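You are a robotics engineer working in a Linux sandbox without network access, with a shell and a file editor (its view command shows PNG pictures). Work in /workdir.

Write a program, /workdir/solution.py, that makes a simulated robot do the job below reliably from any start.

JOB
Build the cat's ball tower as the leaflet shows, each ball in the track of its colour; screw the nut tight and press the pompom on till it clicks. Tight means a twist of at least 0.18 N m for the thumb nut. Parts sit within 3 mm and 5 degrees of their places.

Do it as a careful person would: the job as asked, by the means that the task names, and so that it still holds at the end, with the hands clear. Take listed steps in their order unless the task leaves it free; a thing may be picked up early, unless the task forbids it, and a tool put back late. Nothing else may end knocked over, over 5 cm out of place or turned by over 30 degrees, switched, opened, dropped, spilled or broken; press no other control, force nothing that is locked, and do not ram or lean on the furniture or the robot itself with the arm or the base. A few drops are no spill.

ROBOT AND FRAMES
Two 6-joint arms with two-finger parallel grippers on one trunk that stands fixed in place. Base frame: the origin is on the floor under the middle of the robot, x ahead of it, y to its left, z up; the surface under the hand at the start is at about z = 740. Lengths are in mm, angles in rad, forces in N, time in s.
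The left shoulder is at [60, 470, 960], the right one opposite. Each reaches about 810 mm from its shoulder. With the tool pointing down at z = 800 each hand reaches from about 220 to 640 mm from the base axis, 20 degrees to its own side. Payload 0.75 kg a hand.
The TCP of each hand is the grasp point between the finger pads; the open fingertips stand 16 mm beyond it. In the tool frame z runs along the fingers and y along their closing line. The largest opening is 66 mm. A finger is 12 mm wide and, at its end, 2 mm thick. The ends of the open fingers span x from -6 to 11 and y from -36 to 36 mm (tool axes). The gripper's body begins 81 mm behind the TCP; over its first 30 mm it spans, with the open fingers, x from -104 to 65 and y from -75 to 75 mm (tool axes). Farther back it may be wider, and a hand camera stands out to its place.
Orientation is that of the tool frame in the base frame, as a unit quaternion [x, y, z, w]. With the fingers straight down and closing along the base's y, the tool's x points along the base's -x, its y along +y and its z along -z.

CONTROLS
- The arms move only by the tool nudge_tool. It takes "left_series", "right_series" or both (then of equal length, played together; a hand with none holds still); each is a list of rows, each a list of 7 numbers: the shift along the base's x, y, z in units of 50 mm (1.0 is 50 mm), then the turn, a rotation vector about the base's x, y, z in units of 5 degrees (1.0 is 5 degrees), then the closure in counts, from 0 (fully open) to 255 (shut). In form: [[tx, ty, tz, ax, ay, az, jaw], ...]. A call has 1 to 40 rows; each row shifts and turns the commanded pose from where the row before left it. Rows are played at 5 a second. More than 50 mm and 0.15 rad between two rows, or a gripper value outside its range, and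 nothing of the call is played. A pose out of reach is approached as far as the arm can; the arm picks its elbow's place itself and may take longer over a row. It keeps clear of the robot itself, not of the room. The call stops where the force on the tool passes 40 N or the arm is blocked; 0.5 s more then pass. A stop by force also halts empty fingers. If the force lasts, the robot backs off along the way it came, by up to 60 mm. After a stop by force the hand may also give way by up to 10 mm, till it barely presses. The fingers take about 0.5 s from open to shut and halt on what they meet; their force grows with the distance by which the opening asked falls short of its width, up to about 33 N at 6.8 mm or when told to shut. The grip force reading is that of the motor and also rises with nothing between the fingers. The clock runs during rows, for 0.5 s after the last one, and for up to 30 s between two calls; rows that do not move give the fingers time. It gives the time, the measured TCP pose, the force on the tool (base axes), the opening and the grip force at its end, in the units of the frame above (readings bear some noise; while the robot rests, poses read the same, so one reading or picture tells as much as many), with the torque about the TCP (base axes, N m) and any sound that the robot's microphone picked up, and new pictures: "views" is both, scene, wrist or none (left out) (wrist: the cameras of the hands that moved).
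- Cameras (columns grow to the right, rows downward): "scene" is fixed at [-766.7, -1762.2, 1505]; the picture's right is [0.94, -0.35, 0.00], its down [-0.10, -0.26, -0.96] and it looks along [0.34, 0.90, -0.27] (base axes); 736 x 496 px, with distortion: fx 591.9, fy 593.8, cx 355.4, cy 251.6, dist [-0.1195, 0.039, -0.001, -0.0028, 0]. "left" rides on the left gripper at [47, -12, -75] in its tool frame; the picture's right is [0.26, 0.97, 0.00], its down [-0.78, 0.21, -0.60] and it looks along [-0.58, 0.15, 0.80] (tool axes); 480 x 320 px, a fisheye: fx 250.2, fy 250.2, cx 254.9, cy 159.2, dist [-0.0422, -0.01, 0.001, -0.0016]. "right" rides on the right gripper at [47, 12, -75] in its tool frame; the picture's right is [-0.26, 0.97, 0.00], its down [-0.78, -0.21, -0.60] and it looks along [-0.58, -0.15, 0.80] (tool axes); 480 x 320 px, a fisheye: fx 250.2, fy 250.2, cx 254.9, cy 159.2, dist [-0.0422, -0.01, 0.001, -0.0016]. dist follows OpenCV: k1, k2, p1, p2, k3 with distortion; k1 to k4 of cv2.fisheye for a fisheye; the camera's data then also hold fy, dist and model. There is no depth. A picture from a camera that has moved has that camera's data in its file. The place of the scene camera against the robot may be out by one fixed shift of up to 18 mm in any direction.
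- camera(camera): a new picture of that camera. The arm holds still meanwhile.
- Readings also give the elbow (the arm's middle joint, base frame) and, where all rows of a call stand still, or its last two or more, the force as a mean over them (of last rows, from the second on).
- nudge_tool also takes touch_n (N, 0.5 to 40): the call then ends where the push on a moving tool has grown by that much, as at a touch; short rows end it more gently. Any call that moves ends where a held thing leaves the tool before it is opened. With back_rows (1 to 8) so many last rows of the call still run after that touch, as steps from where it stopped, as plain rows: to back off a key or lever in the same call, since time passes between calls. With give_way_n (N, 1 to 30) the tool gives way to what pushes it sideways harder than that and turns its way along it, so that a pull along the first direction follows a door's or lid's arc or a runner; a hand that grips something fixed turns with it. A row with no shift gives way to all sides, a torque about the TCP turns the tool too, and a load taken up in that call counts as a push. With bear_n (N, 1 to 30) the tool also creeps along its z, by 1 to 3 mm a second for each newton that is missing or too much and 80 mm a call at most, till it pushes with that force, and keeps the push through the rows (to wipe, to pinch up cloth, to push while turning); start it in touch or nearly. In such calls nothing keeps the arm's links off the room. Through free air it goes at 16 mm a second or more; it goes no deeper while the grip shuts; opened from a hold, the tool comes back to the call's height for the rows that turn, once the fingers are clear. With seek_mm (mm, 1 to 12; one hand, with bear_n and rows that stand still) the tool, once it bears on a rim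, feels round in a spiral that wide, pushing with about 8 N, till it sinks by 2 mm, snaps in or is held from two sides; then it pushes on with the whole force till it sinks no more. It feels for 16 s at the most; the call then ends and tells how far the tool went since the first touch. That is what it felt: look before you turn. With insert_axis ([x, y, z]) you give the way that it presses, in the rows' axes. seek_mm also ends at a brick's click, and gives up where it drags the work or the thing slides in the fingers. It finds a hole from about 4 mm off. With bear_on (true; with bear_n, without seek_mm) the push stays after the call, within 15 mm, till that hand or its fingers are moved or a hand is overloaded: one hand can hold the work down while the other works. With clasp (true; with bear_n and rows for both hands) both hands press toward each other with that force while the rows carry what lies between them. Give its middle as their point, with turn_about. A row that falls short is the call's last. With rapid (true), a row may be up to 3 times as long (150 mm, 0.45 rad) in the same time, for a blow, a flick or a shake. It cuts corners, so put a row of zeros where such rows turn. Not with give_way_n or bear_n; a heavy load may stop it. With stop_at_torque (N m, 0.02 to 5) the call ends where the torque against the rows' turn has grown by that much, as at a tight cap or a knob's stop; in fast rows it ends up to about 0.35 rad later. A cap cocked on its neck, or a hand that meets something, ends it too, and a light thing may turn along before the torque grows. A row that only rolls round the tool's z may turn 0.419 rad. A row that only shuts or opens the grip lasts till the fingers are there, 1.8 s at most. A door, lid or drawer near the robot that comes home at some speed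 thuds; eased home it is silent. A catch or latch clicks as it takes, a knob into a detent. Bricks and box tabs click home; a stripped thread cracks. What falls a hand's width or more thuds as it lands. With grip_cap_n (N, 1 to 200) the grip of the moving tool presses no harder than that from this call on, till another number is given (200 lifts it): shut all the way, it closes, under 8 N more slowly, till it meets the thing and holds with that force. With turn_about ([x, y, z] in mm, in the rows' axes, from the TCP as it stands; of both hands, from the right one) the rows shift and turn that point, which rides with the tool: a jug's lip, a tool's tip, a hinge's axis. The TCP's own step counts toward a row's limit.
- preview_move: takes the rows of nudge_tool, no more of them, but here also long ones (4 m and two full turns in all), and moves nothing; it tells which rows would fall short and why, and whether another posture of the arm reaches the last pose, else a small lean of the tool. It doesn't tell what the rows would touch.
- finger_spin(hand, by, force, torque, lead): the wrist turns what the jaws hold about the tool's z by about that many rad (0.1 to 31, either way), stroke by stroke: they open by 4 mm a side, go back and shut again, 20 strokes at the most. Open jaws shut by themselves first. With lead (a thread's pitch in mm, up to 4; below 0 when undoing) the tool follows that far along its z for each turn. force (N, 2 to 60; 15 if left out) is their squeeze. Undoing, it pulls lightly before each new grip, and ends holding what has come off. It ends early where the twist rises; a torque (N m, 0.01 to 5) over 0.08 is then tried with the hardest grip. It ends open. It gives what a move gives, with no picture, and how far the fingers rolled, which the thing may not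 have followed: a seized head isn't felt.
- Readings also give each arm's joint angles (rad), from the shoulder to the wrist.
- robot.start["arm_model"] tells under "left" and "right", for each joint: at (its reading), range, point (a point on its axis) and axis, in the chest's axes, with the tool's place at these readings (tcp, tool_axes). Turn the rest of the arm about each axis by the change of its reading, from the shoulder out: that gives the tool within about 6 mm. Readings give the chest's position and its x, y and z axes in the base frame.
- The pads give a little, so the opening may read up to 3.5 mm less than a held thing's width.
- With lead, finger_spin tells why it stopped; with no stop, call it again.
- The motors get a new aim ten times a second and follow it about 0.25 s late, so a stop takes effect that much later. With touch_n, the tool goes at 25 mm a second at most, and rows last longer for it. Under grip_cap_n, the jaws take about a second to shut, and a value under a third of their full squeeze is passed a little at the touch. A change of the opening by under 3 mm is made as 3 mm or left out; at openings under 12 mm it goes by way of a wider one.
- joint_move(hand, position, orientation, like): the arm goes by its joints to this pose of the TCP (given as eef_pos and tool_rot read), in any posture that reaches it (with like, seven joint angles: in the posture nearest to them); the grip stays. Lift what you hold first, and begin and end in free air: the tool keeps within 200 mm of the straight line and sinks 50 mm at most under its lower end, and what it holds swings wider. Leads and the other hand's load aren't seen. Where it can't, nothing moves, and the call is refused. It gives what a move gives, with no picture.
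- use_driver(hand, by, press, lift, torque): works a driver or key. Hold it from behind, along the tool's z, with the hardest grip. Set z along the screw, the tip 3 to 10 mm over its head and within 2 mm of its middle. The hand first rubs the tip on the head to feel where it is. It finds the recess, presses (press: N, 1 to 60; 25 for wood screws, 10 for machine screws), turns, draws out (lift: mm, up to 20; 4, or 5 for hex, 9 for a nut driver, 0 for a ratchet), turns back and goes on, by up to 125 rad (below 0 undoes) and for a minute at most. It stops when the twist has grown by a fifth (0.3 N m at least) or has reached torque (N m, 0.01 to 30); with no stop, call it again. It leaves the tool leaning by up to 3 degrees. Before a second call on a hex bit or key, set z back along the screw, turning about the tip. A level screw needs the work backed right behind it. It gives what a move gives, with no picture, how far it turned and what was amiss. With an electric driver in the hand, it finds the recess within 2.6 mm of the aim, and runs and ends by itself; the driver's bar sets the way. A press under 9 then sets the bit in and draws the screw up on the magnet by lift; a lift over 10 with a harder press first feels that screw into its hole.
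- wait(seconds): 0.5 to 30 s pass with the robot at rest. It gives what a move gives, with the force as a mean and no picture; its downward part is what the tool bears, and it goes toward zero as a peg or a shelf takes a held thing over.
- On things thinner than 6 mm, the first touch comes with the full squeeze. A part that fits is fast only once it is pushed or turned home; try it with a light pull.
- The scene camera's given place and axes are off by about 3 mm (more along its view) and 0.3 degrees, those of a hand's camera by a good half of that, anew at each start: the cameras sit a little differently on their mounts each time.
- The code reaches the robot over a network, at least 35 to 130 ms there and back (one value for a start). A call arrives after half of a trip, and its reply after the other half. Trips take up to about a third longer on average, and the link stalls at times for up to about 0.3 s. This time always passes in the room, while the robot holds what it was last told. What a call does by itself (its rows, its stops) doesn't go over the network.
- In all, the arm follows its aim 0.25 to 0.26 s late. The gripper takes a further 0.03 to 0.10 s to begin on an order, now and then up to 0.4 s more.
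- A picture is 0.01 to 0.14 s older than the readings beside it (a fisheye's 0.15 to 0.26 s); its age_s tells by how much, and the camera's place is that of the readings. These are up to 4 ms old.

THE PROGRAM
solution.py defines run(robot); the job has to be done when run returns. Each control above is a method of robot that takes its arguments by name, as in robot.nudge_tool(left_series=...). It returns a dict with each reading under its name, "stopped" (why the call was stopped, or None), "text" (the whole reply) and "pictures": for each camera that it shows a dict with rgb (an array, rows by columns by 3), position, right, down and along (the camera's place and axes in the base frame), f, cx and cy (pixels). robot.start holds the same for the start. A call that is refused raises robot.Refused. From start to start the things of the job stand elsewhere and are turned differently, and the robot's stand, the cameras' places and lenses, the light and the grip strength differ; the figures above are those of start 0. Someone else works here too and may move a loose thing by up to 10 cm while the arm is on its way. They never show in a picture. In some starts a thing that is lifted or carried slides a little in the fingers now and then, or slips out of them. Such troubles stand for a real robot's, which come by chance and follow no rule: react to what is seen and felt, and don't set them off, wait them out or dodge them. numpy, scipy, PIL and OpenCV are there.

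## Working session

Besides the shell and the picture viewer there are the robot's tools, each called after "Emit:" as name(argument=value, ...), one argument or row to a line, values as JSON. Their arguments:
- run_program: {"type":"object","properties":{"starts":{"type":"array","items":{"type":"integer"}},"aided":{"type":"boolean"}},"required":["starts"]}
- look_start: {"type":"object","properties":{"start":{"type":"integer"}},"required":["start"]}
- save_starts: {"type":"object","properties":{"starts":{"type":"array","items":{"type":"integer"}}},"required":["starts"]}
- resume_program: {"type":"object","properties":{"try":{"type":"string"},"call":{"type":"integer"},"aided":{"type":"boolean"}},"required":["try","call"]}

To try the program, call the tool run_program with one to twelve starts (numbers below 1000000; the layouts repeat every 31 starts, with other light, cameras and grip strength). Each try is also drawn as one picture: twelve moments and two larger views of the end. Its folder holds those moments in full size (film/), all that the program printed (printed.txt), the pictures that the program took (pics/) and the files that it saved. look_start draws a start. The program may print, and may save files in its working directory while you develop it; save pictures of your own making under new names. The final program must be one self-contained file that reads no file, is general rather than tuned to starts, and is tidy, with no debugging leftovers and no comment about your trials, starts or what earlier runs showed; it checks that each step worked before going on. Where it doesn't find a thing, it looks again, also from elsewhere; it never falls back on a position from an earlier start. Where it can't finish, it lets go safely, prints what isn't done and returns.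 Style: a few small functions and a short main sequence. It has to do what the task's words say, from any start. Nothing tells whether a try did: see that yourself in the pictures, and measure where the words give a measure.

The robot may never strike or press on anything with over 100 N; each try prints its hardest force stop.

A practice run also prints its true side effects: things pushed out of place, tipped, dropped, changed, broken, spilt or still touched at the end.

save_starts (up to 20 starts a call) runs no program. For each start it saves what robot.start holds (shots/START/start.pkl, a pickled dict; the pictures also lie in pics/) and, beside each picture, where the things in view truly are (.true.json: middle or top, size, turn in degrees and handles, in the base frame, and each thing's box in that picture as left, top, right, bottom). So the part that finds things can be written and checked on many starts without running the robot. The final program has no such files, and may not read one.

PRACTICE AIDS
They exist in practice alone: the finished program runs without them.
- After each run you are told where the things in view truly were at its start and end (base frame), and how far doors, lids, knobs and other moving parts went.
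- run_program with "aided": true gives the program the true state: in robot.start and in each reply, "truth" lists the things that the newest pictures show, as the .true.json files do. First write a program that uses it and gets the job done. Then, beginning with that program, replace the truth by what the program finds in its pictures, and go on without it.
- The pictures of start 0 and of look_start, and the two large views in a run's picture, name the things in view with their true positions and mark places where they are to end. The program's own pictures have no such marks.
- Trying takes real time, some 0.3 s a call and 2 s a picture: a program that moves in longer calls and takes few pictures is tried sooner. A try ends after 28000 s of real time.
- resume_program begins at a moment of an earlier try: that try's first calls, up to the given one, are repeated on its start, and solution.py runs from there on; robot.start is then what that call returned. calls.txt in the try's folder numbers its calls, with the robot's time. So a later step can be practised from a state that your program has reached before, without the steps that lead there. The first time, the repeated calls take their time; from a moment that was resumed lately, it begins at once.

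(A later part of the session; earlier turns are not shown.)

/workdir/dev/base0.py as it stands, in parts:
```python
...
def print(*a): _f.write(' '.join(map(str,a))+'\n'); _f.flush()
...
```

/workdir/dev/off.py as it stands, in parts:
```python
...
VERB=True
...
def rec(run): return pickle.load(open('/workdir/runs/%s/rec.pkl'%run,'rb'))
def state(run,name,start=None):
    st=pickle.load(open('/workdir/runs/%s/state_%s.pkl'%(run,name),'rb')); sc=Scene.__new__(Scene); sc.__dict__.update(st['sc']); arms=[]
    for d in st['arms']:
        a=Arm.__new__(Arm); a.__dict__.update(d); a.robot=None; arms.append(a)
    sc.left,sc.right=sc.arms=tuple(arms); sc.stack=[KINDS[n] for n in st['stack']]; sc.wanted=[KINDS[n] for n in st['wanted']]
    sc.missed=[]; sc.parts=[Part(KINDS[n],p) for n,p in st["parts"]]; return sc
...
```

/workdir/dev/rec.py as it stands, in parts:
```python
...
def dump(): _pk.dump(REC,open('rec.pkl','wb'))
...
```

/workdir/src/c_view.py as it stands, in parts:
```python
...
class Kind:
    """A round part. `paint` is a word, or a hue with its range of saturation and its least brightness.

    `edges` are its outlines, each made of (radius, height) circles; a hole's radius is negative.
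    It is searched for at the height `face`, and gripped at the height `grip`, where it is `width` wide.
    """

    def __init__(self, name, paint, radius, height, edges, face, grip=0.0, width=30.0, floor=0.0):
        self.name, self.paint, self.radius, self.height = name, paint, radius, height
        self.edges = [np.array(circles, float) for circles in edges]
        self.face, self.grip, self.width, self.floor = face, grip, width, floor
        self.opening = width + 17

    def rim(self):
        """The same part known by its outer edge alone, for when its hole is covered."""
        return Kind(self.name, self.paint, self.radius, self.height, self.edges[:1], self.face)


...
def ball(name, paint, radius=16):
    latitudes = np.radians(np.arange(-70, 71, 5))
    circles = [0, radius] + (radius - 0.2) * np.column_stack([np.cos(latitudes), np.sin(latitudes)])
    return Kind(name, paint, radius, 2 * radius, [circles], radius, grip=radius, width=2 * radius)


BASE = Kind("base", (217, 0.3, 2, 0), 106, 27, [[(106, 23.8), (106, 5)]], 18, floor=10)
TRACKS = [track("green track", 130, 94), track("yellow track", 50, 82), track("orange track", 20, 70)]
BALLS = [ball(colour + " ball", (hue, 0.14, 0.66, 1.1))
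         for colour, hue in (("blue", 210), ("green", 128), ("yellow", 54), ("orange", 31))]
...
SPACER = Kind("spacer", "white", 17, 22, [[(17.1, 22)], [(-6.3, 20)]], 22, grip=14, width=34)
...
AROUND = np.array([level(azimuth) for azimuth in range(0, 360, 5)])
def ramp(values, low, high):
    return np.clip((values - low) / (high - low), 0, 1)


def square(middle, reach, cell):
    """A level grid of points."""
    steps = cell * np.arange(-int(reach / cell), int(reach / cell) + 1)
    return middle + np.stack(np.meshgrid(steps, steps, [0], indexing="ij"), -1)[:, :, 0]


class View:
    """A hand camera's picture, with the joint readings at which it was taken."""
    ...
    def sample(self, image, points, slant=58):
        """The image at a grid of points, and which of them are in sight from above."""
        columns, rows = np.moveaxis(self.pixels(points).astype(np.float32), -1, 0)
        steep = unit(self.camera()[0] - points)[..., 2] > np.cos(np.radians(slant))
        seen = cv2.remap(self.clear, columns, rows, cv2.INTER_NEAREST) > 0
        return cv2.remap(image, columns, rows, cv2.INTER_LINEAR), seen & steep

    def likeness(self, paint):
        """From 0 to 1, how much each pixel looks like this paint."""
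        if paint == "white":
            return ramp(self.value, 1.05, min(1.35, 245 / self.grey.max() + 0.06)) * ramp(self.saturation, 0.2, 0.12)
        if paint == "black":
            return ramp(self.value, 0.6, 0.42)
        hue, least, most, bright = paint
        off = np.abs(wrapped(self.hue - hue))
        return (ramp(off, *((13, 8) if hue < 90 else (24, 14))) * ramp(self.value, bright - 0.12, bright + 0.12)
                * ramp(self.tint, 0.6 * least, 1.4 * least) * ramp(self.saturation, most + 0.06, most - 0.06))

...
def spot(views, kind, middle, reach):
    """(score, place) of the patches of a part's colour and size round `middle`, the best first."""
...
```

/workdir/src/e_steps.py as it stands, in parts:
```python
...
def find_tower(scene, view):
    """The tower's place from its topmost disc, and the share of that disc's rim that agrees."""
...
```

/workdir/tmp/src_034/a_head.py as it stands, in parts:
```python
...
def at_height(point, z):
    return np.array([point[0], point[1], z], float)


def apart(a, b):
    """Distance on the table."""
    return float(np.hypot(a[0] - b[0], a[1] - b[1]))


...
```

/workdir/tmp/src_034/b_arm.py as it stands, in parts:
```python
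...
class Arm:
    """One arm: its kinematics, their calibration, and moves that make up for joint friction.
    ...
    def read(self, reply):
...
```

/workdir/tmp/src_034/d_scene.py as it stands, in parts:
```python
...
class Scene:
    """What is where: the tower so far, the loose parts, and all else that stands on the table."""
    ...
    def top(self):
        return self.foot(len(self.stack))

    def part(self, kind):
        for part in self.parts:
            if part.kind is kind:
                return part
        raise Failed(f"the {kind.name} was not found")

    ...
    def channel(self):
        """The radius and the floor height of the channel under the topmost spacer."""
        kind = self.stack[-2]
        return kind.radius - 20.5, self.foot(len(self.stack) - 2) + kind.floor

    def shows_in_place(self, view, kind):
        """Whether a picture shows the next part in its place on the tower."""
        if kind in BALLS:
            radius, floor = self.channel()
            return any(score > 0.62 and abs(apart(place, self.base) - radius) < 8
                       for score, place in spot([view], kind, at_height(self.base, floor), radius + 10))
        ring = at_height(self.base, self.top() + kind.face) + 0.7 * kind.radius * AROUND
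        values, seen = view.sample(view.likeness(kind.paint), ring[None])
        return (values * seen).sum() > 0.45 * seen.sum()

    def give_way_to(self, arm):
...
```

```bash
cd /workdir; cat src/f_* src/g_*; cat dev/off.py
```

```text
# ---------------------------------------------------------------- the nut

TIGHT = 0.3  # N m, as read: well over what is asked, and less than turns the tower
# The hand's sweep to either side and its tilt; the first pair that keeps the elbow well bent is used.
WIDE_STROKES = [(50, 25), (50, 35), (50, 45), (40, 45), (30, 48)]
SHORT_STROKES = [(24, 15), (24, 22), (24, 29), (20, 36)]


def beside(arm, point, offset, tilt):
    """Tool axes with the camera underneath, which leaves the wrist free to roll either way."""
    return arm.facing(point, offset + 180, -tilt)


def swing(arm, point, tilt, start, end, **options):
    """Swings the leaning hand round the upright line through a point."""
    offsets = np.linspace(start, end, int(abs(end - start) / 5) + 2)[1:]
    arm.follow([arm.nearest(point, beside(arm, point, offset, tilt)) for offset in offsets], **options)


def feel_nut(scene, arm):
    """Corrects the tower's place across the fingers that hold the nut."""
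    check_grip(arm, NUT, 1.8)
    point, axes = arm.pose()
    across = unit(axes[:, 1] * [1, 1, 0])
    scene.base = scene.base + across * (across @ (point - scene.base))


def nut_grip(scene):
    return at_height(scene.base, scene.foot(scene.stack.index(NUT)) + NUT.grip)


def stroke(scene, arm, sweep, tilt, steps):
    """Grips the nut, turns it clockwise and lets go. Returns the twist it took."""
    arm.settle(nut_grip(scene), beside(arm, scene.base, sweep, tilt), 1.0)
    arm.set_opening(0)
    feel_nut(scene, arm)
    offsets = np.linspace(sweep, -sweep, steps + 1)
    for start, end in zip(offsets, offsets[1:]):
        swing(arm, nut_grip(scene), tilt, start, end, free=False, rest=0)
        scene.nut_turned += start - end
        twist = min(arm.torque[2], -arm.torque @ arm.tool()[1][:, 2] / np.cos(np.radians(tilt)))
        log('  turn', round(scene.nut_turned), round(end), (arm.pose()[0] - nut_grip(scene)).round(1), arm.force, arm.torque[2], round(twist, 2), arm.opening)
        feel_nut(scene, arm)
        if twist > TIGHT:
            break
    arm.set_opening(NUT.width + 14)
    swing(arm, nut_grip(scene), tilt, end, sweep)
    log('  truth', scene.base[:2], tr(arm, 'nut', 'base'))
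    return twist


def screw_nut(scene):
    """Runs the nut down in wide strokes, and tightens it in short ones with the hand more upright."""
    arm = min(scene.arms, key=lambda arm: apart(arm.shoulder, scene.base))
    visit_tower(scene, arm, arm.facing(scene.base, 25, LEANING))
    for choices, steps, turns in ((WIDE_STROKES, 1, 5), (SHORT_STROKES, 4, 9)):
        for sweep, tilt in choices:
            if arm.joints(nut_grip(scene), beside(arm, scene.base, sweep, tilt))[2] > 1.05:
                break
        axes = beside(arm, scene.base, sweep, tilt)
        log('screw', arm.side, sweep, tilt, apart(arm.shoulder, scene.base))
        arm.opening_asked = NUT.width + 18
        arm.travel(nut_grip(scene) + 20 * UP, axes, POST_TOP + 14)
        arm.sink(nut_grip(scene), axes, step=12)
        while scene.nut_turned < 360 * turns:
            if stroke(scene, arm, sweep, tilt, steps) > TIGHT and steps > 1:
                arm.go(at_height(scene.base, TRAVEL))
                return
    raise Failed("the nut does not get tight")


# ---------------------------------------------------------------- the teaser

# Ways to pinch the lying teaser: the end, how far short of its middle, the fingers' angles to the stalk, a cost.
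PINCHES = [(CAP, 0, [0, 8, 16, 24, 156, 164, 172, 180], 0), (CAP, 10.5, [72, 80, 88, 95], 0.6),
           (POMPOM, 0, [0, 15, 30, 42, 138, 150, 165, 180], 0.8)]
SOCKET_RINGS = [(0.6, 360), (3, 60), (5.8, 30)]  # a radius, and the angle from one touch to the next


def sight_teaser(scene):
    """Looks at the teaser from close by. Returns its cap, its pompom and all else that is in the way."""
    arm, ends = scene.right, [scene.part(CAP), scene.part(POMPOM)]
    above, obstacles = (ends[0].place + ends[1].place) / 2 + 100 * UP, scene.obstacles(ends)
    options = stances(arm, above, [36, LEANING, 20, 54], FULL_OPENING, obstacles, 0)
    scene.give_way_to(arm)
    arm.opening_asked = FULL_OPENING
    arm.travel(above, options[0].axes if options else arm.facing(above, 20, 54))
    for part in ends:
        sight_part(scene, arm, part, 20)
    log('  teaser', ends[0].place, ends[1].place, apart(ends[0].place, ends[1].place), bearing(ends[1].place - ends[0].place), tr(arm, 'teaser'))
    return *ends, obstacles


def cap_stances(arm, place, heading, obstacles):
    """The ways to lean over a lying teaser and grip its cap, when it points along `heading`."""
    offset = heading + 180 - arm.outward(place)
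    return stances(arm, place + CAP.grip * UP, [LEANING, 36, 28], CAP.opening, obstacles, 60, [offset])


def pinches(scene, arm, pointing, obstacles):
    """The ways to pinch the lying teaser, as (cost, end, stance, how far short), the best first."""
    found = []
    for kind, short, angles, cost in PINCHES:
        end = scene.part(kind)
        offsets = pointing - arm.outward(end.place) + np.outer([1, -1], angles).ravel()
        middle = end.place + kind.grip * UP
        for stance in stances(arm, middle, [30, LEANING, 15], kind.opening, obstacles, 45, offsets, short):
            skew = abs(stance.axes[:, 1] @ level(pointing + (90 if short else 0)))
            found.append((stance.cost + cost + skew, end, stance, short))
    return sorted(found, key=lambda pinch: pinch[0])


def turn_teaser(scene, cap, pompom, obstacles):
    """Lays the teaser where and how its cap can be gripped for the post."""
    arm, pointing, plans = scene.right, bearing(pompom.place - cap.place), []
    places = sorted(scene.free_places(TEASER + 16, obstacles),
                    key=lambda place: apart(place, cap.place) / 4 + abs(apart(place, arm.shoulder) - 430))
    choices = product(pinches(scene, arm, pointing, obstacles)[:5], places[:240:8], (42, -42))
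    for (cost, end, start, short), place, offset in choices:
        turn = about_z(np.radians(arm.outward(place) + 180 + offset - pointing))
        axes, cap_place = turn @ start.axes, place + turn @ (cap.place - end.place)
        ends = stances(arm, place + end.kind.grip * UP, [start.tilt], end.kind.opening, obstacles, 45,
                       [bearing(axes[:, 0]) - arm.outward(place)], short)
        grips = ends and cap_stances(arm, cap_place, arm.outward(place) + 180 + offset, obstacles)
        if grips:
            cost += ends[0].cost + grips[0].cost + apart(place, end.place) / 500
            plans.append((cost, end, start, short, place, turn))
    if not plans or min(plan[0] for plan in plans) > 12:
        raise Failed("the teaser cannot be laid within reach")
    _, end, start, short, place, turn = min(plans, key=lambda plan: plan[0])
    other = pompom if end is cap else cap
    log('turn teaser', _, end.kind.name, short, start.cost, start.tilt, round(wrapped(bearing(start.axes[:, 0]) - pointing)), place, bearing(turn[:, 0]))
    take(scene, arm, end, start.axes, short)
    scene.parts.remove(other)
    other.place = place + turn @ (other.place - end.place)
    put_down(scene, arm, place, turn @ start.axes)
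    scene.parts.append(other)


def take_teaser(scene):
    """Grips the teaser's cap. Returns the tilt at which the hand then holds it upright."""
    arm = scene.right
    for _ in range(3):
        cap, pompom, obstacles = sight_teaser(scene)
        options = cap_stances(arm, cap.place, bearing(pompom.place - cap.place), obstacles)
        log('  options', [(round(o.cost, 2), o.tilt) for o in options])
        if options and options[0].cost < 2:
            take(scene, arm, cap, options[0].axes)
            scene.parts.remove(pompom)
            check_grip(arm, CAP, 2.5)
            axes = arm.tool()[1]
            along = axes.T @ unit(pompom.place + POMPOM.grip * UP - cap.place - CAP.grip * UP)
            arm.held = (arm.held + axes.T @ (CAP.grip * UP) - CAP_LENGTH / 2 * along) * [1, 0, 1]
            return np.degrees(np.arctan2(-along[0], -along[2]))
        turn_teaser(scene, cap, pompom, obstacles)
    raise Failed("the teaser's cap cannot be gripped")


def upright_teaser(arm, tip, tilt):
    """Tool axes that hold the teaser upright over the post, with wrist and elbow well bent."""
    def ease(axes):
        q = arm.joints(tip, axes)
        return min(q[4], 0.6) + min(q[2], 1.2)
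    return max((beside(arm, tip, offset, tilt) for offset in (0, 15, -15, 25, -25, 35, -35)), key=ease)


def rock(arm, axes, sideways):
    """Bears down on the held cap and leans on it to each side in turn. Returns the height at which it then rests."""
    leans = [sideways * level(azimuth) for azimuth in range(0, 405, 45)] + [0 * UP]
    arm.push(arm.pose()[0] - 3 * UP, axes, *(np.array(leans) - 6 * UP))
    log('   rock', (arm.pose()[0][2] - POST_TOP).round(1), arm.force, arm.opening)
    check_grip(arm, CAP)
    return arm.pose()[0][2]


def touch_down(arm, point, axes):
    """Sets the held cap lightly on the post, and returns the height at which it comes to rest."""
    arm.go(at_height(arm.pose()[0], POST_TOP + 10), axes)
    arm.settle(at_height(point, POST_TOP + 8), axes, 0.7)
    for force in (2, 4, 6, 6):
        arm.push(at_height(point, arm.pose()[0][2] - 3), axes, -force * UP)
    log('  touch', (arm.pose()[0] - at_height(point, POST_TOP)).round(1), arm.force, arm.opening)
    return rock(arm, axes, 2.5)


def find_socket(scene, arm, axes):
    """Feels round for the socket's mouth, where the cap rests a little deeper, and rocks it on to the post's tip."""
    inward = arm.outward(scene.base) + 180
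    rim = touch_down(arm, scene.base + 7.5 * level(inward - 90), axes)
    for shift in [radius * level(inward + angle) for radius, step in SOCKET_RINGS for angle in range(0, 360, step)]:
        height = touch_down(arm, scene.base + shift, axes)
        rim = max(rim, height)
        for _ in range(4):
            if 0.7 < rim - height < 5:
                height = rock(arm, axes, 5)
        if rim - height >= 5:
            log('  socket', shift)
            return
    raise Failed("the cap's socket was not found")


def fit_teaser(scene):
    arm = scene.right
    if scene.clicked:
        return
    visit_tower(scene, arm, arm.facing(scene.base, 25, LEANING))
    tilt = take_teaser(scene)
    axes = upright_teaser(arm, at_height(scene.base, POST_TOP), tilt)
    arm.travel(at_height(scene.base, POST_TOP + 16), axes, POST_TOP + 40)
    check_grip(arm, CAP)
    log('  truth', tilt, arm.q, arm.pose()[0], scene.base, tr(arm, 'teaser', 'base'))
    find_socket(scene, arm, axes)
    seat, arm.sounds = arm.pose()[0], []
    for force in range(9, 34, 3):
        arm.push(at_height(seat, arm.pose()[0][2] - 1), axes, -force * UP)
        log('  press', force, (arm.pose()[0] - seat).round(1), arm.force, arm.opening, arm.sounds)
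        scene.clicked = any("snap" in sound or "click" in sound for sound in arm.sounds)
        if scene.clicked or arm.pose()[0][2] < seat[2] - 7:
            break
    arm.push(arm.pose()[0], axes, 0 * UP)
    if not scene.clicked:
        raise Failed("the teaser did not click")
    release(arm, CAP.width + 20)
    arm.go(arm.pose()[0] - 100 * axes[:, 2], axes)
    arm.go(arm.pose()[0] + 30 * UP, axes)
    log('  truth', tr(arm, 'teaser', 'base', 'nut'))


# ---------------------------------------------------------------- the job

def clear_hand(scene, arm):
    """Lays back what a hand still holds, and takes it out of the way."""
    if arm.load and holds(arm, arm.load[0].kind, 9):
        put_down(scene, arm, arm.load[0].place, arm.load[1])
    elif arm.opening_asked == 0:
        release(arm, min(arm.opening + 16, FULL_OPENING))
    arm.go(at_height(arm.pose()[0], max(arm.pose()[0][2], TRAVEL + 30)), step=25)
    arm.anchor()
    arm.park()


def clear_hands(scene):
    """Clears both hands, first the one that is farther from its resting place. Tells whether it could."""
    for arm in sorted(scene.arms, key=lambda arm: apart(arm.pose()[0], arm.home), reverse=True):
        for _ in range(4):
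            try:
                clear_hand(scene, arm)
                break
            except (Failed, scene.refused) as trouble:
                print(f"While clearing the {arm.side} hand: {trouble}.")
                log('CLEAR', trouble)
        else:
            return False
    return True


def look_again(scene, kinds):
    """Finds the tower and maps the table anew. Tells whether the step's part is in its place after all."""
    views = [visit_tower(scene, scene.right, scene.right.facing(scene.base, offset, LEANING)) for offset in (25, -25)]
    scene.right.park()
    scene.map_table(scene.look_round())
    return any(scene.shows_in_place(view, kind) for view in views for kind in kinds)


def attempt(scene, step, *kinds):
    """Carries out a step, and tells whether it worked. After a mishap it looks round and tries again."""
    for tries in range(6):
        try:
            if not tries or step is Scene.survey:
                step(scene, *kinds)
            elif not look_again(scene, kinds):
                place_tower(scene)
                step(scene, *kinds)
        except (Failed, scene.refused) as trouble:
            print(f"Mishap: {trouble}.")
            log('MISHAP', trouble)
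            if not clear_hands(scene):
                break
        else:
            for kind in kinds:
                scene.add(kind)
            return True
    return False


def run(robot):
    steps = [(Scene.survey,), (place_tower,)]
    for ball_kind, cover in zip(BALLS, [*TRACKS, ROOF]):
        steps += [(stack, SPACER), (lay_ball, ball_kind), (stack, cover)]
    steps += [(stack, NUT), (screw_nut,), (fit_teaser,)]
    scene = Scene(robot)
    while steps and attempt(scene, *steps[0]):
        steps.pop(0)
        save_state(scene, {16: 'survey', 3: 'roof', 2: 'nut', 1: 'tight'}.get(len(steps)))
    undone = [" ".join([step.__name__.replace("_", " "), *(kind.name for kind in kinds)]) for step, *kinds in steps]
    if not clear_hands(scene):
        undone.append("clear the hands")
    print("Not done: " + ", ".join(undone) + "." if undone else "The tower is built.")
    log('FAILED' if undone else 'DONE', *undone[:1])
import pickle,glob,sys,json,base64,zlib,numpy as np,cv2
np.set_printoptions(suppress=True,linewidth=200,precision=2)
for f in sorted(glob.glob('/workdir/src/*.py')): exec(compile(open(f).read(),f,'exec'))
def log(*a): print(*a) if VERB else None
VERB=True
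KINDS={k.name:k for k in [BASE,*TRACKS,*BALLS,ROOF,SPACER,NUT,CAP,POMPOM,STAND]}
class Fake:
    def __init__(s,start): s.start=start
def rec(run): return pickle.load(open('/workdir/runs/%s/rec.pkl'%run,'rb'))
def state(run,name,start=None):
    st=pickle.load(open('/workdir/runs/%s/state_%s.pkl'%(run,name),'rb')); sc=Scene.__new__(Scene); sc.__dict__.update(st['sc']); arms=[]
    for d in st['arms']:
        a=Arm.__new__(Arm); a.__dict__.update(d); a.robot=None; arms.append(a)
    sc.left,sc.right=sc.arms=tuple(arms); sc.stack=[KINDS[n] for n in st['stack']]; sc.wanted=[KINDS[n] for n in st['wanted']]
    sc.missed=[]; sc.parts=[Part(KINDS[n],p) for n,p in st["parts"]]; return sc
def views_of(R,sc,lo=0,hi=10**6):
    out=[]
    for i,(n,kw,r) in enumerate(R):
        if lo<=i<=hi and kw.get('views')=='wrist':
            a=sc.left if 'left_series' in kw else sc.right
            a.read(r); v=View(a); v.n=i; v.raw=r['pictures'][a.side]['rgb']; out.append(v)
    return out
def truths(R,lo=0,hi=10**6):
    T={}
    for i,(n,kw,r) in enumerate(R):
        if lo<=i<=hi:
            for t in r.get('truth') or []:
                if 'centre' in t: T.setdefault((t['name'],tuple(t['centre'][:2])),t)
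    return list(T.values())
def aims(R,a):
    "replay commanded joint aims of arm a: yields (i,aim,q,reply,kw)"
    tcp=ax=None
    for i,(n,kw,r) in enumerate(R):
        if n=='joint_move' and kw['hand']==a.side:
            tcp=np.array(kw['position']); ax=Rotation.from_quat(kw['orientation']).as_matrix()
        elif n=='nudge_tool' and a.side+'_series' in kw and tcp is not None:
            for row in kw[a.side+'_series']:
                tcp=tcp+50*np.array(row[:3]); ax=Rotation.from_rotvec(np.radians(5*np.array(row[3:6]))).as_matrix()@ax
        else: continue
        a.read(r); yield i,a.inverse(tcp,ax),a.q.copy(),r,kw
def layout(s):
    seen={}
    for f in glob.glob('/workdir/shots/%d/pics/*.true.json'%s):
        d=json.load(open(f))
        for t in (d if isinstance(d,list) else d.get('things',d)):
            if 'centre' in t: seen[(t['name'],tuple(t['centre']))]=t
    return list(seen.values())
def jac(a,q):
    t,ax=a.forward(q); J=np.zeros((6,6))
    for k in range(6):
        d=np.zeros(6); d[k]=1e-5; t2,ax2=a.forward(q+d); J[:3,k]=(t2-t)/1e-2; J[3:,k]=turn_between(ax,ax2)/1e-5
    return J
```

```bash
cd /workdir; ls runs | awk -F_ '{print $1}' | sort | uniq -c | tail -14 | tr '\n' ' '; echo; for r in runs/02[6-9]_* runs/03*; do [ -f $r/rec.pkl ] && [ -f $r/state_roof.pkl ] && echo -n "$(basename $r) "; done; echo; cat dev/rec.py | head -60; cat dev/final.py; cat runs/034_start5[0359]/printed.txt runs/034_start58/printed.txt | head -40
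```

```text
      1 022       1 023       1 024       1 025       1 026       6 027       8 028      12 029       1 030       1 031       1 032      10 033      10 034       4 035 
027_start0 027_start11 027_start13 027_start5 027_start9 028_start13 028_start16 028_start19 028_start2 028_start22 028_start28 028_start5 029_start1 029_start10 029_start12 029_start14 029_start15 029_start16 029_start17 029_start3 029_start4 029_start6 029_start8 033_start0 033_start11 033_start18 033_start2 033_start20 033_start21 033_start23 033_start5 033_start7 033_start9 035_start44 035_start50 035_start55 035_start59 
# ---- development recorder (not part of the final program)
import pickle as _pk, sys as _sys
np.set_printoptions(suppress=True,linewidth=200,precision=2)
_out=open('out.txt','w'); REC=[]
def log(*a): _out.write(' '.join(map(str,a))+'\n'); _out.flush()
class Rec:
    def __init__(s,robot): s._r=robot; s.start=robot.start; s.Refused=robot.Refused; s.n=0; s.truth=robot.start.get('truth'); REC.append(('start',{},robot.start))
    def __getattr__(s,name):
        def call(**kw):
            r=getattr(s._r,name)(**kw); s.n+=1; REC.append((name,kw,r))
            if r.get('truth'): s.truth=r['truth']
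            extra=[l for l in r['text'].split('\n') if not l.startswith(('time_s','left_','right_','chest','head','left joints','right joints','taken','truth'))]
            if r['stopped'] or extra: log('   #%d'%s.n,name,r.get('time_s'),r['stopped'],extra)
            return r
        return call
def dump(): _pk.dump(REC,open('rec.pkl','wb'))
def true_at(robot,name,near=None):
    c=[t for t in robot.truth if t['name']==name]
    if not c: return None
    t=min(c,key=lambda t:0 if near is None else apart(t['centre'],near)); return t
KINDS={k.name:k for k in [BASE,*TRACKS,*BALLS,ROOF,SPACER,NUT,CAP,POMPOM,STAND]}
def save_state(sc,name):
    if not name: return
    rb=sc.left.robot
    st=dict(n=rb.n,arms=[{k:v for k,v in a.__dict__.items() if k not in('robot','reply')} for a in sc.arms],
      sc={k:v for k,v in sc.__dict__.items() if k not in('left','right','arms','stack','parts','wanted','missed','refused')},
      stack=[k.name for k in sc.stack],wanted=[k.name for k in sc.wanted],parts=[(p.kind.name,p.place) for p in sc.parts])
    _pk.dump(st,open('state_%s.pkl'%name,'wb')); log('== state',name,'call',rb.n)
def load_state(robot,blob):
    import base64,zlib
    st=_pk.loads(zlib.decompress(base64.b64decode(blob))); sc=Scene.__new__(Scene); sc.__dict__.update(st['sc']); arms=[]
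    for d in st['arms']:
        a=Arm.__new__(Arm); a.__dict__.update(d); a.robot=robot; a.reply=robot.start; a.home=a.shoulder+[270,0,80]; sc.refused=robot.Refused; arms.append(a)
    sc.left,sc.right=sc.arms=tuple(arms); sc.stack=[KINDS[n] for n in st['stack']]; sc.wanted=[KINDS[n] for n in st['wanted']]
    sc.missed=[]; sc.parts=[Part(KINDS[n],p) for n,p in st["parts"]]; robot.n=st['n']; return sc
def tr(arm,*names):
    arm.look(); return [(t['name'],t['centre'],t['yaw'],t['tilt']) for t in arm.robot.truth or [] if 'centre' in t and any(n in t['name'] for n in names)]
# writes the final solution.py: src without the development lines
import glob,re,ast
s=''.join(open(f).read() for f in sorted(glob.glob('/workdir/src/*.py')))
s=''.join(l for l in s.splitlines(True) if not re.match(r'\s*(log|save_state)\(',l))
s=re.sub(r'\n{4,}','\n\n\n',s); ast.parse(s)
assert not re.search(r'\blog\(|truth|\btr\(',s)
open('/workdir/solution.py','w').write(s); print(len(s.splitlines()),'lines; longest',max(map(len,s.splitlines())))
Mishap: the left arm was stopped.
Mishap: the spacer is no longer where it was.
Mishap: the right arm was stopped.
Mishap: the right arm was stopped.
Mishap: the teaser did not click.
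The tower is built.
Mishap: the spacer is no longer where it was.
The tower is built.
Mishap: the yellow ball is not seen in its place.
Mishap: the orange ball is not seen in its place.
Mishap: the tower is not seen where it was.
Mishap: the tower is not seen where it was.
Mishap: the right arm was stopped.
The tower is built.
Mishap: the right arm was stopped.
Mishap: the roof is no longer where it was.
The tower is built.
Mishap: the cap is no longer where it was.
The tower is built.
```

```bash
cd /workdir; cat > tmp/t3.py <<'E'
exec(open('/workdir/dev/off.py').read()); VERB=False
import os
D=[]
for d in sorted(glob.glob('runs/02[89]_*')+glob.glob('runs/03[35]_*')):
    run=os.path.basename(d)
    if not os.path.exists(d+'/state_roof.pkl'): continue
    try: R=rec(run); sc=state(run,'roof')
    except Exception as e: print(run,e); continue
    full=list(sc.stack); k=0; last=None
    for i,(nm,kw,r) in enumerate(R):
        if kw.get('views')!='wrist': continue
        side='left' if 'left_series' in kw else 'right'; j=66*(1-kw[side+'_series'][-1][6]/255)
        if abs(j-48)<.1: last=(side,r)
        if k<4 and abs(j-42)<.1:
            for pos,(s,rr) in ((1,(side,r)),(0,last)):
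                a=getattr(sc,s); rr={x:y for x,y in rr.items() if x!='truth'}
                tb=[t for t in r.get('truth') or [] if t['name'] in('tower base',) ]
                D.append(dict(run=run,k=k,pos=pos,side=s,reply=rr,arm={x:y for x,y in a.__dict__.items() if x not in('robot','reply')},base=sc.base,truth=r.get('truth')))
            k+=1
pickle.dump(D,open('tmp/balls.pkl','wb')); print(len(D))
E
python tmp/t3.py
cat > tmp/t4.py <<'E'
exec(open('/workdir/dev/off.py').read()); VERB=False
D=pickle.load(open('tmp/balls.pkl','rb'))
FULL=[BASE,SPACER,TRACKS[0],SPACER,TRACKS[1],SPACER,TRACKS[2],SPACER]
def mk(d):
    a=Arm.__new__(Arm); a.__dict__.update(d['arm']); a.read(d['reply']); v=View(a)
    sc=Scene.__new__(Scene); sc.base=d['base']; sc.stack=FULL[:2*d['k']+2]; sc.nut_turned=0; return sc,v,BALLS[d['k']]
if __name__=='__main__':
  S={}
  for d in D:
    sc,v,kind=mk(d); radius,floor=sc.channel()
    s=max([0]+[s for s,p in spot([v],kind,at_height(sc.base,floor),radius+10) if abs(apart(p,sc.base)-radius)<8])
    S.setdefault((d['k'],d['pos']),[]).append((round(float(s),2),d['run'],int(v.grey.max())))
  for key,l in sorted(S.items()):
    l.sort(reverse=not key[1]); print(key,len(l),l[:5])
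E
python tmp/t4.py
```

```text
256
(0, 0) 32 [(0.0, '035_start59', 138), (0.0, '035_start55', 183), (0.0, '035_start50', 148), (0.0, '035_start44', 167), (0.0, '033_start9', 175)]
(0, 1) 32 [(0.0, '035_start59', 109), (0.68, '035_start55', 174), (0.72, '029_start15', 144), (0.73, '028_start28', 167), (0.73, '028_start5', 132)]
(1, 0) 32 [(0.37, '033_start23', 148), (0.37, '028_start13', 172), (0.36, '029_start12', 141), (0.34, '029_start14', 178), (0.3, '028_start22', 149)]
(1, 1) 32 [(0.43, '035_start59', 124), (0.73, '028_start19', 110), (0.78, '033_start23', 142), (0.79, '033_start18', 109), (0.79, '035_start55', 201)]
(2, 0) 32 [(0.41, '035_start55', 181), (0.31, '033_start7', 156), (0.0, '035_start59', 140), (0.0, '035_start50', 145), (0.0, '035_start44', 153)]
(2, 1) 32 [(0.48, '035_start55', 192), (0.62, '035_start50', 229), (0.71, '033_start23', 163), (0.72, '029_start6', 140), (0.73, '028_start22', 157)]
(3, 0) 32 [(0.0, '035_start59', 164), (0.0, '035_start55', 208), (0.0, '035_start50', 150), (0.0, '035_start44', 149), (0.0, '033_start9', 191)]
(3, 1) 32 [(0.88, '033_start0', 161), (0.91, '028_start13', 171), (0.91, '033_start2', 159), (0.91, '035_start55', 183), (0.92, '029_start6', 148)]
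```

```bash
cd /workdir; cat > tmp/t5.py <<'E'
exec(open('tmp/t4.py').read().split("if __name__")[0])
want=[('035_start59',0,1),('035_start55',0,1),('035_start59',1,1),('035_start55',2,1),('035_start50',2,1),('033_start23',2,1),('035_start55',2,0),('033_start23',1,0)]
ims=[]
for w in want:
    d=[d for d in D if (d['run'],d['k'],d['pos'])==w][0]; sc,v,kind=mk(d); radius,floor=sc.channel()
    pts=square(at_height(sc.base,floor+16),110,1.2); raw=d['reply']['pictures'][d['side']]['rgb']
    g=lambda x: cv2.cvtColor((x*255).clip(0,255).astype(np.uint8),cv2.COLOR_GRAY2BGR)
    ims.append(np.vstack([v.sample(x,pts)[0] for x in (np.ascontiguousarray(raw[...,::-1]),g(v.saturation),g(v.value/2.5),g(v.likeness(kind.paint)))]))
cv2.imwrite('tmp/v.png',np.hstack(ims))
E
python tmp/t5.py
```

```text
(no output)
```

View /workdir/tmp/v.png

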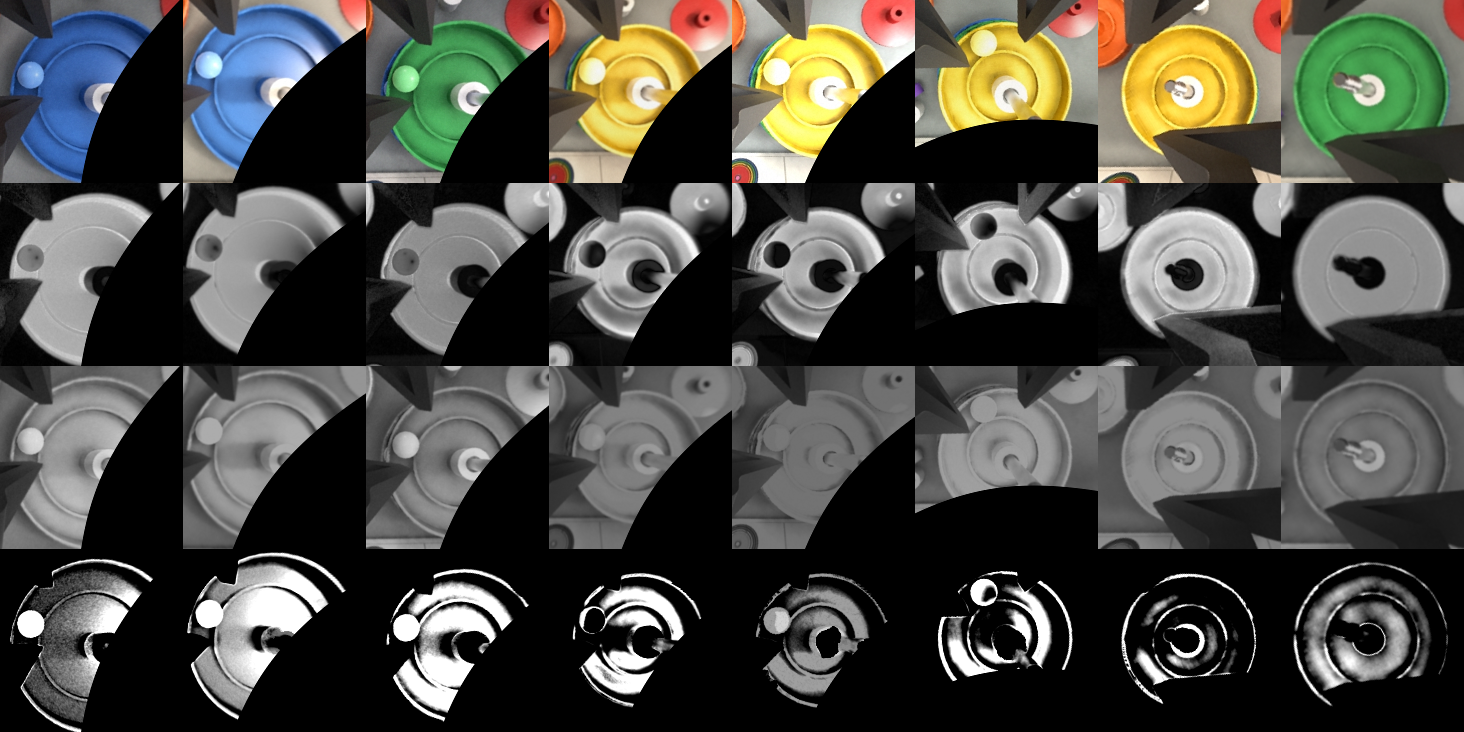

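```bash
cd /workdir; cat > tmp/t6.py <<'E'
exec(open('tmp/t4.py').read().split("if __name__")[0])
_l=View.likeness
P=[0,0]
def lk(self,paint):
    if isinstance(paint,float): return ramp(self.rgb.min(2)-paint,*P)
    return _l(self,paint)
View.likeness=lk
X=[]
for d in D:
    sc,v,kind=mk(d)
    if d['run']=='035_start59' and d['k']<2:
        sc.base=sc.base+[-14,0,0]
        sc.base=find_tower(sc,v)[0]
    X.append((d,sc,v,kind))
for P in ([0.1,0.2],[0.15,0.3],[0.2,0.4]):
  S={}; print(P)
  for d,sc,v,kind in X:
    radius,floor=sc.channel(); m=at_height(sc.base,floor)
    tr_,seen=v.sample(v.rgb.min(2),(m+radius*AROUND)[None])
    k2=ball(kind.name,float(np.median(tr_[seen])))
    s=max([0]+[s for s,p in spot([v],k2,m,radius+10) if abs(apart(p,sc.base)-radius)<8])
    S.setdefault((d['k'],d['pos']),[]).append((round(float(s),2),d['run'][:3]+d['run'][9:]))
  for key,l in sorted(S.items()):
    l.sort(reverse=not key[1]); print(' ',key,l[:4])
E
python tmp/t6.py
```

```text
[0.1, 0.2]
  (0, 0) [(0.0, '03559'), (0.0, '03555'), (0.0, '03550'), (0.0, '03544')]
  (0, 1) [(0.89, '03544'), (0.9, '02816'), (0.9, '0335'), (0.9, '0339')]
  (1, 0) [(0.0, '03559'), (0.0, '03555'), (0.0, '03550'), (0.0, '03544')]
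  (1, 1) [(0.92, '0339'), (0.95, '03555'), (0.96, '02910'), (0.96, '02916')]
  (2, 0) [(0.39, '03555'), (0.0, '03559'), (0.0, '03550'), (0.0, '03544')]
  (2, 1) [(0.9, '0335'), (0.93, '03555'), (0.95, '02813'), (0.95, '02916')]
  (3, 0) [(0.0, '03559'), (0.0, '03555'), (0.0, '03550'), (0.0, '03544')]
  (3, 1) [(0.87, '03311'), (0.89, '0339'), (0.92, '0296'), (0.95, '0293')]
[0.15, 0.3]
  (0, 0) [(0.0, '03559'), (0.0, '03555'), (0.0, '03550'), (0.0, '03544')]
  (0, 1) [(0.67, '03544'), (0.72, '0335'), (0.75, '02816'), (0.76, '0339')]
  (1, 0) [(0.0, '03559'), (0.0, '03555'), (0.0, '03550'), (0.0, '03544')]
  (1, 1) [(0.78, '0339'), (0.81, '03544'), (0.82, '03555'), (0.84, '02910')]
  (2, 0) [(0.0, '03559'), (0.0, '03555'), (0.0, '03550'), (0.0, '03544')]
  (2, 1) [(0.79, '0335'), (0.87, '0285'), (0.88, '02916'), (0.88, '03544')]
  (3, 0) [(0.0, '03559'), (0.0, '03555'), (0.0, '03550'), (0.0, '03544')]
  (3, 1) [(0.72, '03311'), (0.76, '0339'), (0.81, '0296'), (0.85, '03544')]
[0.2, 0.4]
  (0, 0) [(0.0, '03559'), (0.0, '03555'), (0.0, '03550'), (0.0, '03544')]
  (0, 1) [(0.42, '03544'), (0.51, '02914'), (0.54, '0335'), (0.55, '02816')]
  (1, 0) [(0.0, '03559'), (0.0, '03555'), (0.0, '03550'), (0.0, '03544')]
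  (1, 1) [(0.52, '03544'), (0.6, '0339'), (0.66, '03555'), (0.68, '02910')]
  (2, 0) [(0.0, '03559'), (0.0, '03555'), (0.0, '03550'), (0.0, '03544')]
  (2, 1) [(0.66, '0335'), (0.74, '0285'), (0.75, '03544'), (0.78, '02816')]
  (3, 0) [(0.0, '03559'), (0.0, '03555'), (0.0, '03550'), (0.0, '03544')]
  (3, 1) [(0.57, '03311'), (0.58, '03544'), (0.63, '0339'), (0.67, '0296')]
```

```bash
cd /workdir; python - <<'E'
import re
p='src/c_view.py'; s=open(p).read()
s=s.replace('''    """A round part. `paint` is a word, or a hue with its range of saturation and its least brightness.

    `edges`''','''    """A round part.

    `paint` is a word, or a pallor that it exceeds, or a hue with its range of saturation and its least brightness.
    `edges`''')
s=s.replace('''            return ramp(self.value, 0.6, 0.42)
''','''            return ramp(self.value, 0.6, 0.42)
        if isinstance(paint, float):
            return ramp(self.rgb.min(2) - paint, 0.1, 0.2)
''')
open(p,'w').write(s)
p='src/d_scene.py'; s=open(p).read()
old=s[s.index('        if kind in BALLS:\n            radius, floor = self.channel()'):s.index('        ring = at_height(self.base, self.top() + kind.face)')]
new='''        if kind in BALLS:
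            # A ball has its track's hue, but is paler.
            radius, floor = self.channel()
            middle = at_height(self.base, floor)
            pallor, seen = view.sample(view.rgb.min(2), middle + radius * AROUND[None])
            found = spot([view], ball(kind.name, float(np.median(pallor[seen]))), middle, 99) if seen.any() else []
            return any(score > 0.62 and abs(apart(place, middle) - radius) < 8 for score, place in found)
'''
s=s.replace(old,new); open(p,'w').write(s)
E
cat > tmp/t7.py <<'E'
exec(open('tmp/t4.py').read().split("if __name__")[0])
import collections; C=collections.Counter()
for d in D:
    sc,v,kind=mk(d)
    if d['run']=='035_start59' and d['k']<2:
        sc.base=sc.base+[-14,0,0]; sc.base=find_tower(sc,v)[0]
    C[(d['k'],d['pos'],bool(sc.shows_in_place(v,kind)))]+=1
print(sorted(C.items()))
E
python tmp/t7.py; sed -n 1,12p runs/034_start50/calls.txt; grep -n -i "stop\|short" runs/034_start50/calls.txt runs/034_start5[58]/calls.txt | cut -c1-260 | head -20
```

```text
[((0, 0, False), 32), ((0, 1, True), 32), ((1, 0, False), 32), ((1, 1, True), 32), ((2, 0, False), 32), ((2, 1, True), 32), ((3, 0, False), 32), ((3, 1, True), 32)]
1 0.8 s joint_move
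2 7.3 s nudge_tool
3 8.1 s joint_move
4 14.5 s nudge_tool
5 22.0 s nudge_tool
6 22.8 s nudge_tool
7 30.6 s nudge_tool
8 37.0 s nudge_tool
9 37.7 s nudge_tool
10 41.7 s nudge_tool
11 42.5 s nudge_tool
12 45.7 s nudge_tool
```

```bash
cd /workdir; grep -H -B2 "MISHAP" runs/035_*/out.txt runs/033_*/out.txt | cut -c6-330 | head -70; ls runs/034_start50 runs/034_start50/film | head -40
```

```text
035_start55/out.txt-      sink [-2.82  0.03 -3.2 ] 836 [0.6 0.6 0.5]
035_start55/out.txt-  ball [-0.96 -0.2  -0.57] [-0.6  0.9 -1.6] 30.4
035_start55/out.txt:MISHAP the yellow ball is not seen in its place

035_start55/out.txt-      sink [-0.24 -0.74 -0.81] 792 [-0.6 -1.1  1.5]
035_start55/out.txt-      sink [ 1.02  1.49 -0.78] 775 [0.5 0.4 0.4]
035_start55/out.txt:MISHAP the nut is no longer where it was

033_start11/out.txt-      sink [-1.89 -2.22 -1.16] 754 [-0.8  0.   0.8]
033_start11/out.txt-  ball [ 1.15  0.26 -0.05] [-1.5 -1.3  0.8] 30.4
033_start11/out.txt:MISHAP no green track was found within reach

033_start18/out.txt-  tower orange track 873 [  4.7  -10.08] 0.42
033_start18/out.txt-  check_tower spacer 0.42 11.1
033_start18/out.txt:MISHAP the tower has been moved

033_start23/out.txt-spacer [(1.92, 'right'), (5.14, 'right'), (7.57, 'right')]
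033_start23/out.txt-  tower yellow track 831 [0.61 0.78] 0.7
033_start23/out.txt:MISHAP the spacer is no longer where it was

033_start5/out.txt-place tower [-48.  48.   0.] 57.85423062216546 -9.847492519657749 ['spacer']
033_start5/out.txt-aside spacer left [450.97 295.06 740.  ] 0.3909102998606364 44 0.33784759352223187
033_start5/out.txt:MISHAP the spacer is no longer where it was

033_start7/out.txt-  tower green track 789 [0.14 0.23] 0.52
033_start7/out.txt-  check_tower spacer 0.52 0.3
033_start7/out.txt:MISHAP the spacer did not go over the post

033_start7/out.txt-  put [-4.3  -0.02 -0.06] [ 5.5 -0.7  5.3]
033_start7/out.txt-   #878 nudge_tool 1847.1 None ['right hand out of reach, approached as far as the arm can: row 7 (row 7: joint 5 at its end (1 is at the shoulder); short by 11.0 mm and 0.0 rad)']
033_start7/out.txt:MISHAP the right arm was stopped
runs/034_start50:
calls.txt
film
film.png
pics
printed.txt
solution.py

runs/034_start50/film:
00_0s.png
01_64s.png
02_126s.png
03_241s.png
04_394s.png
05_631s.png
06_975s.png
07_1200s.png
08_1481s.png
09_1824s.png
10_2251s.png
11_2713s.png
```

```bash
cd /workdir; cat tmp/exp.py; cat dev/build.sh dev/sum.sh; bash dev/build.sh; python -c "import ast;ast.parse(open('solution.py').read())"
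```

```text
_run=run
def run(robot):
    try: _run(Rec(robot))
    finally: dump()
#!/bin/bash
# dev build: src + recorder + experiment [state.pkl to embed as STATE]
cd /workdir; cat src/*.py dev/rec.py ${1:-tmp/exp.py} > solution.py
if [ -n "$2" ]; then python -c "
import sys,base64,zlib,pickle; b=open('$2','rb').read(); print('STATE=%r'%base64.b64encode(zlib.compress(b))); print('resume at call',pickle.loads(b)['n'],file=sys.stderr)" >> solution.py; fi
python -m py_compile solution.py
#!/bin/bash
# short account of each run of a batch
for f in /workdir/runs/$1_start*/out.txt; do
echo "$(basename $(dirname $f)) stuck=$(grep -c STUCK $f) touches=$(grep -c '  touch' $f) swung=$(grep -c SWUNG $f) twist=$(grep '  turn ' $f | tail -1 | awk '{print $(NF-1)}') $(grep 'MISHAP\|CLEAR\|FAILED\|DONE' $f | cut -c1-70 | sed 's/MISHAP the//' | tr '\n' ';')"
done
```

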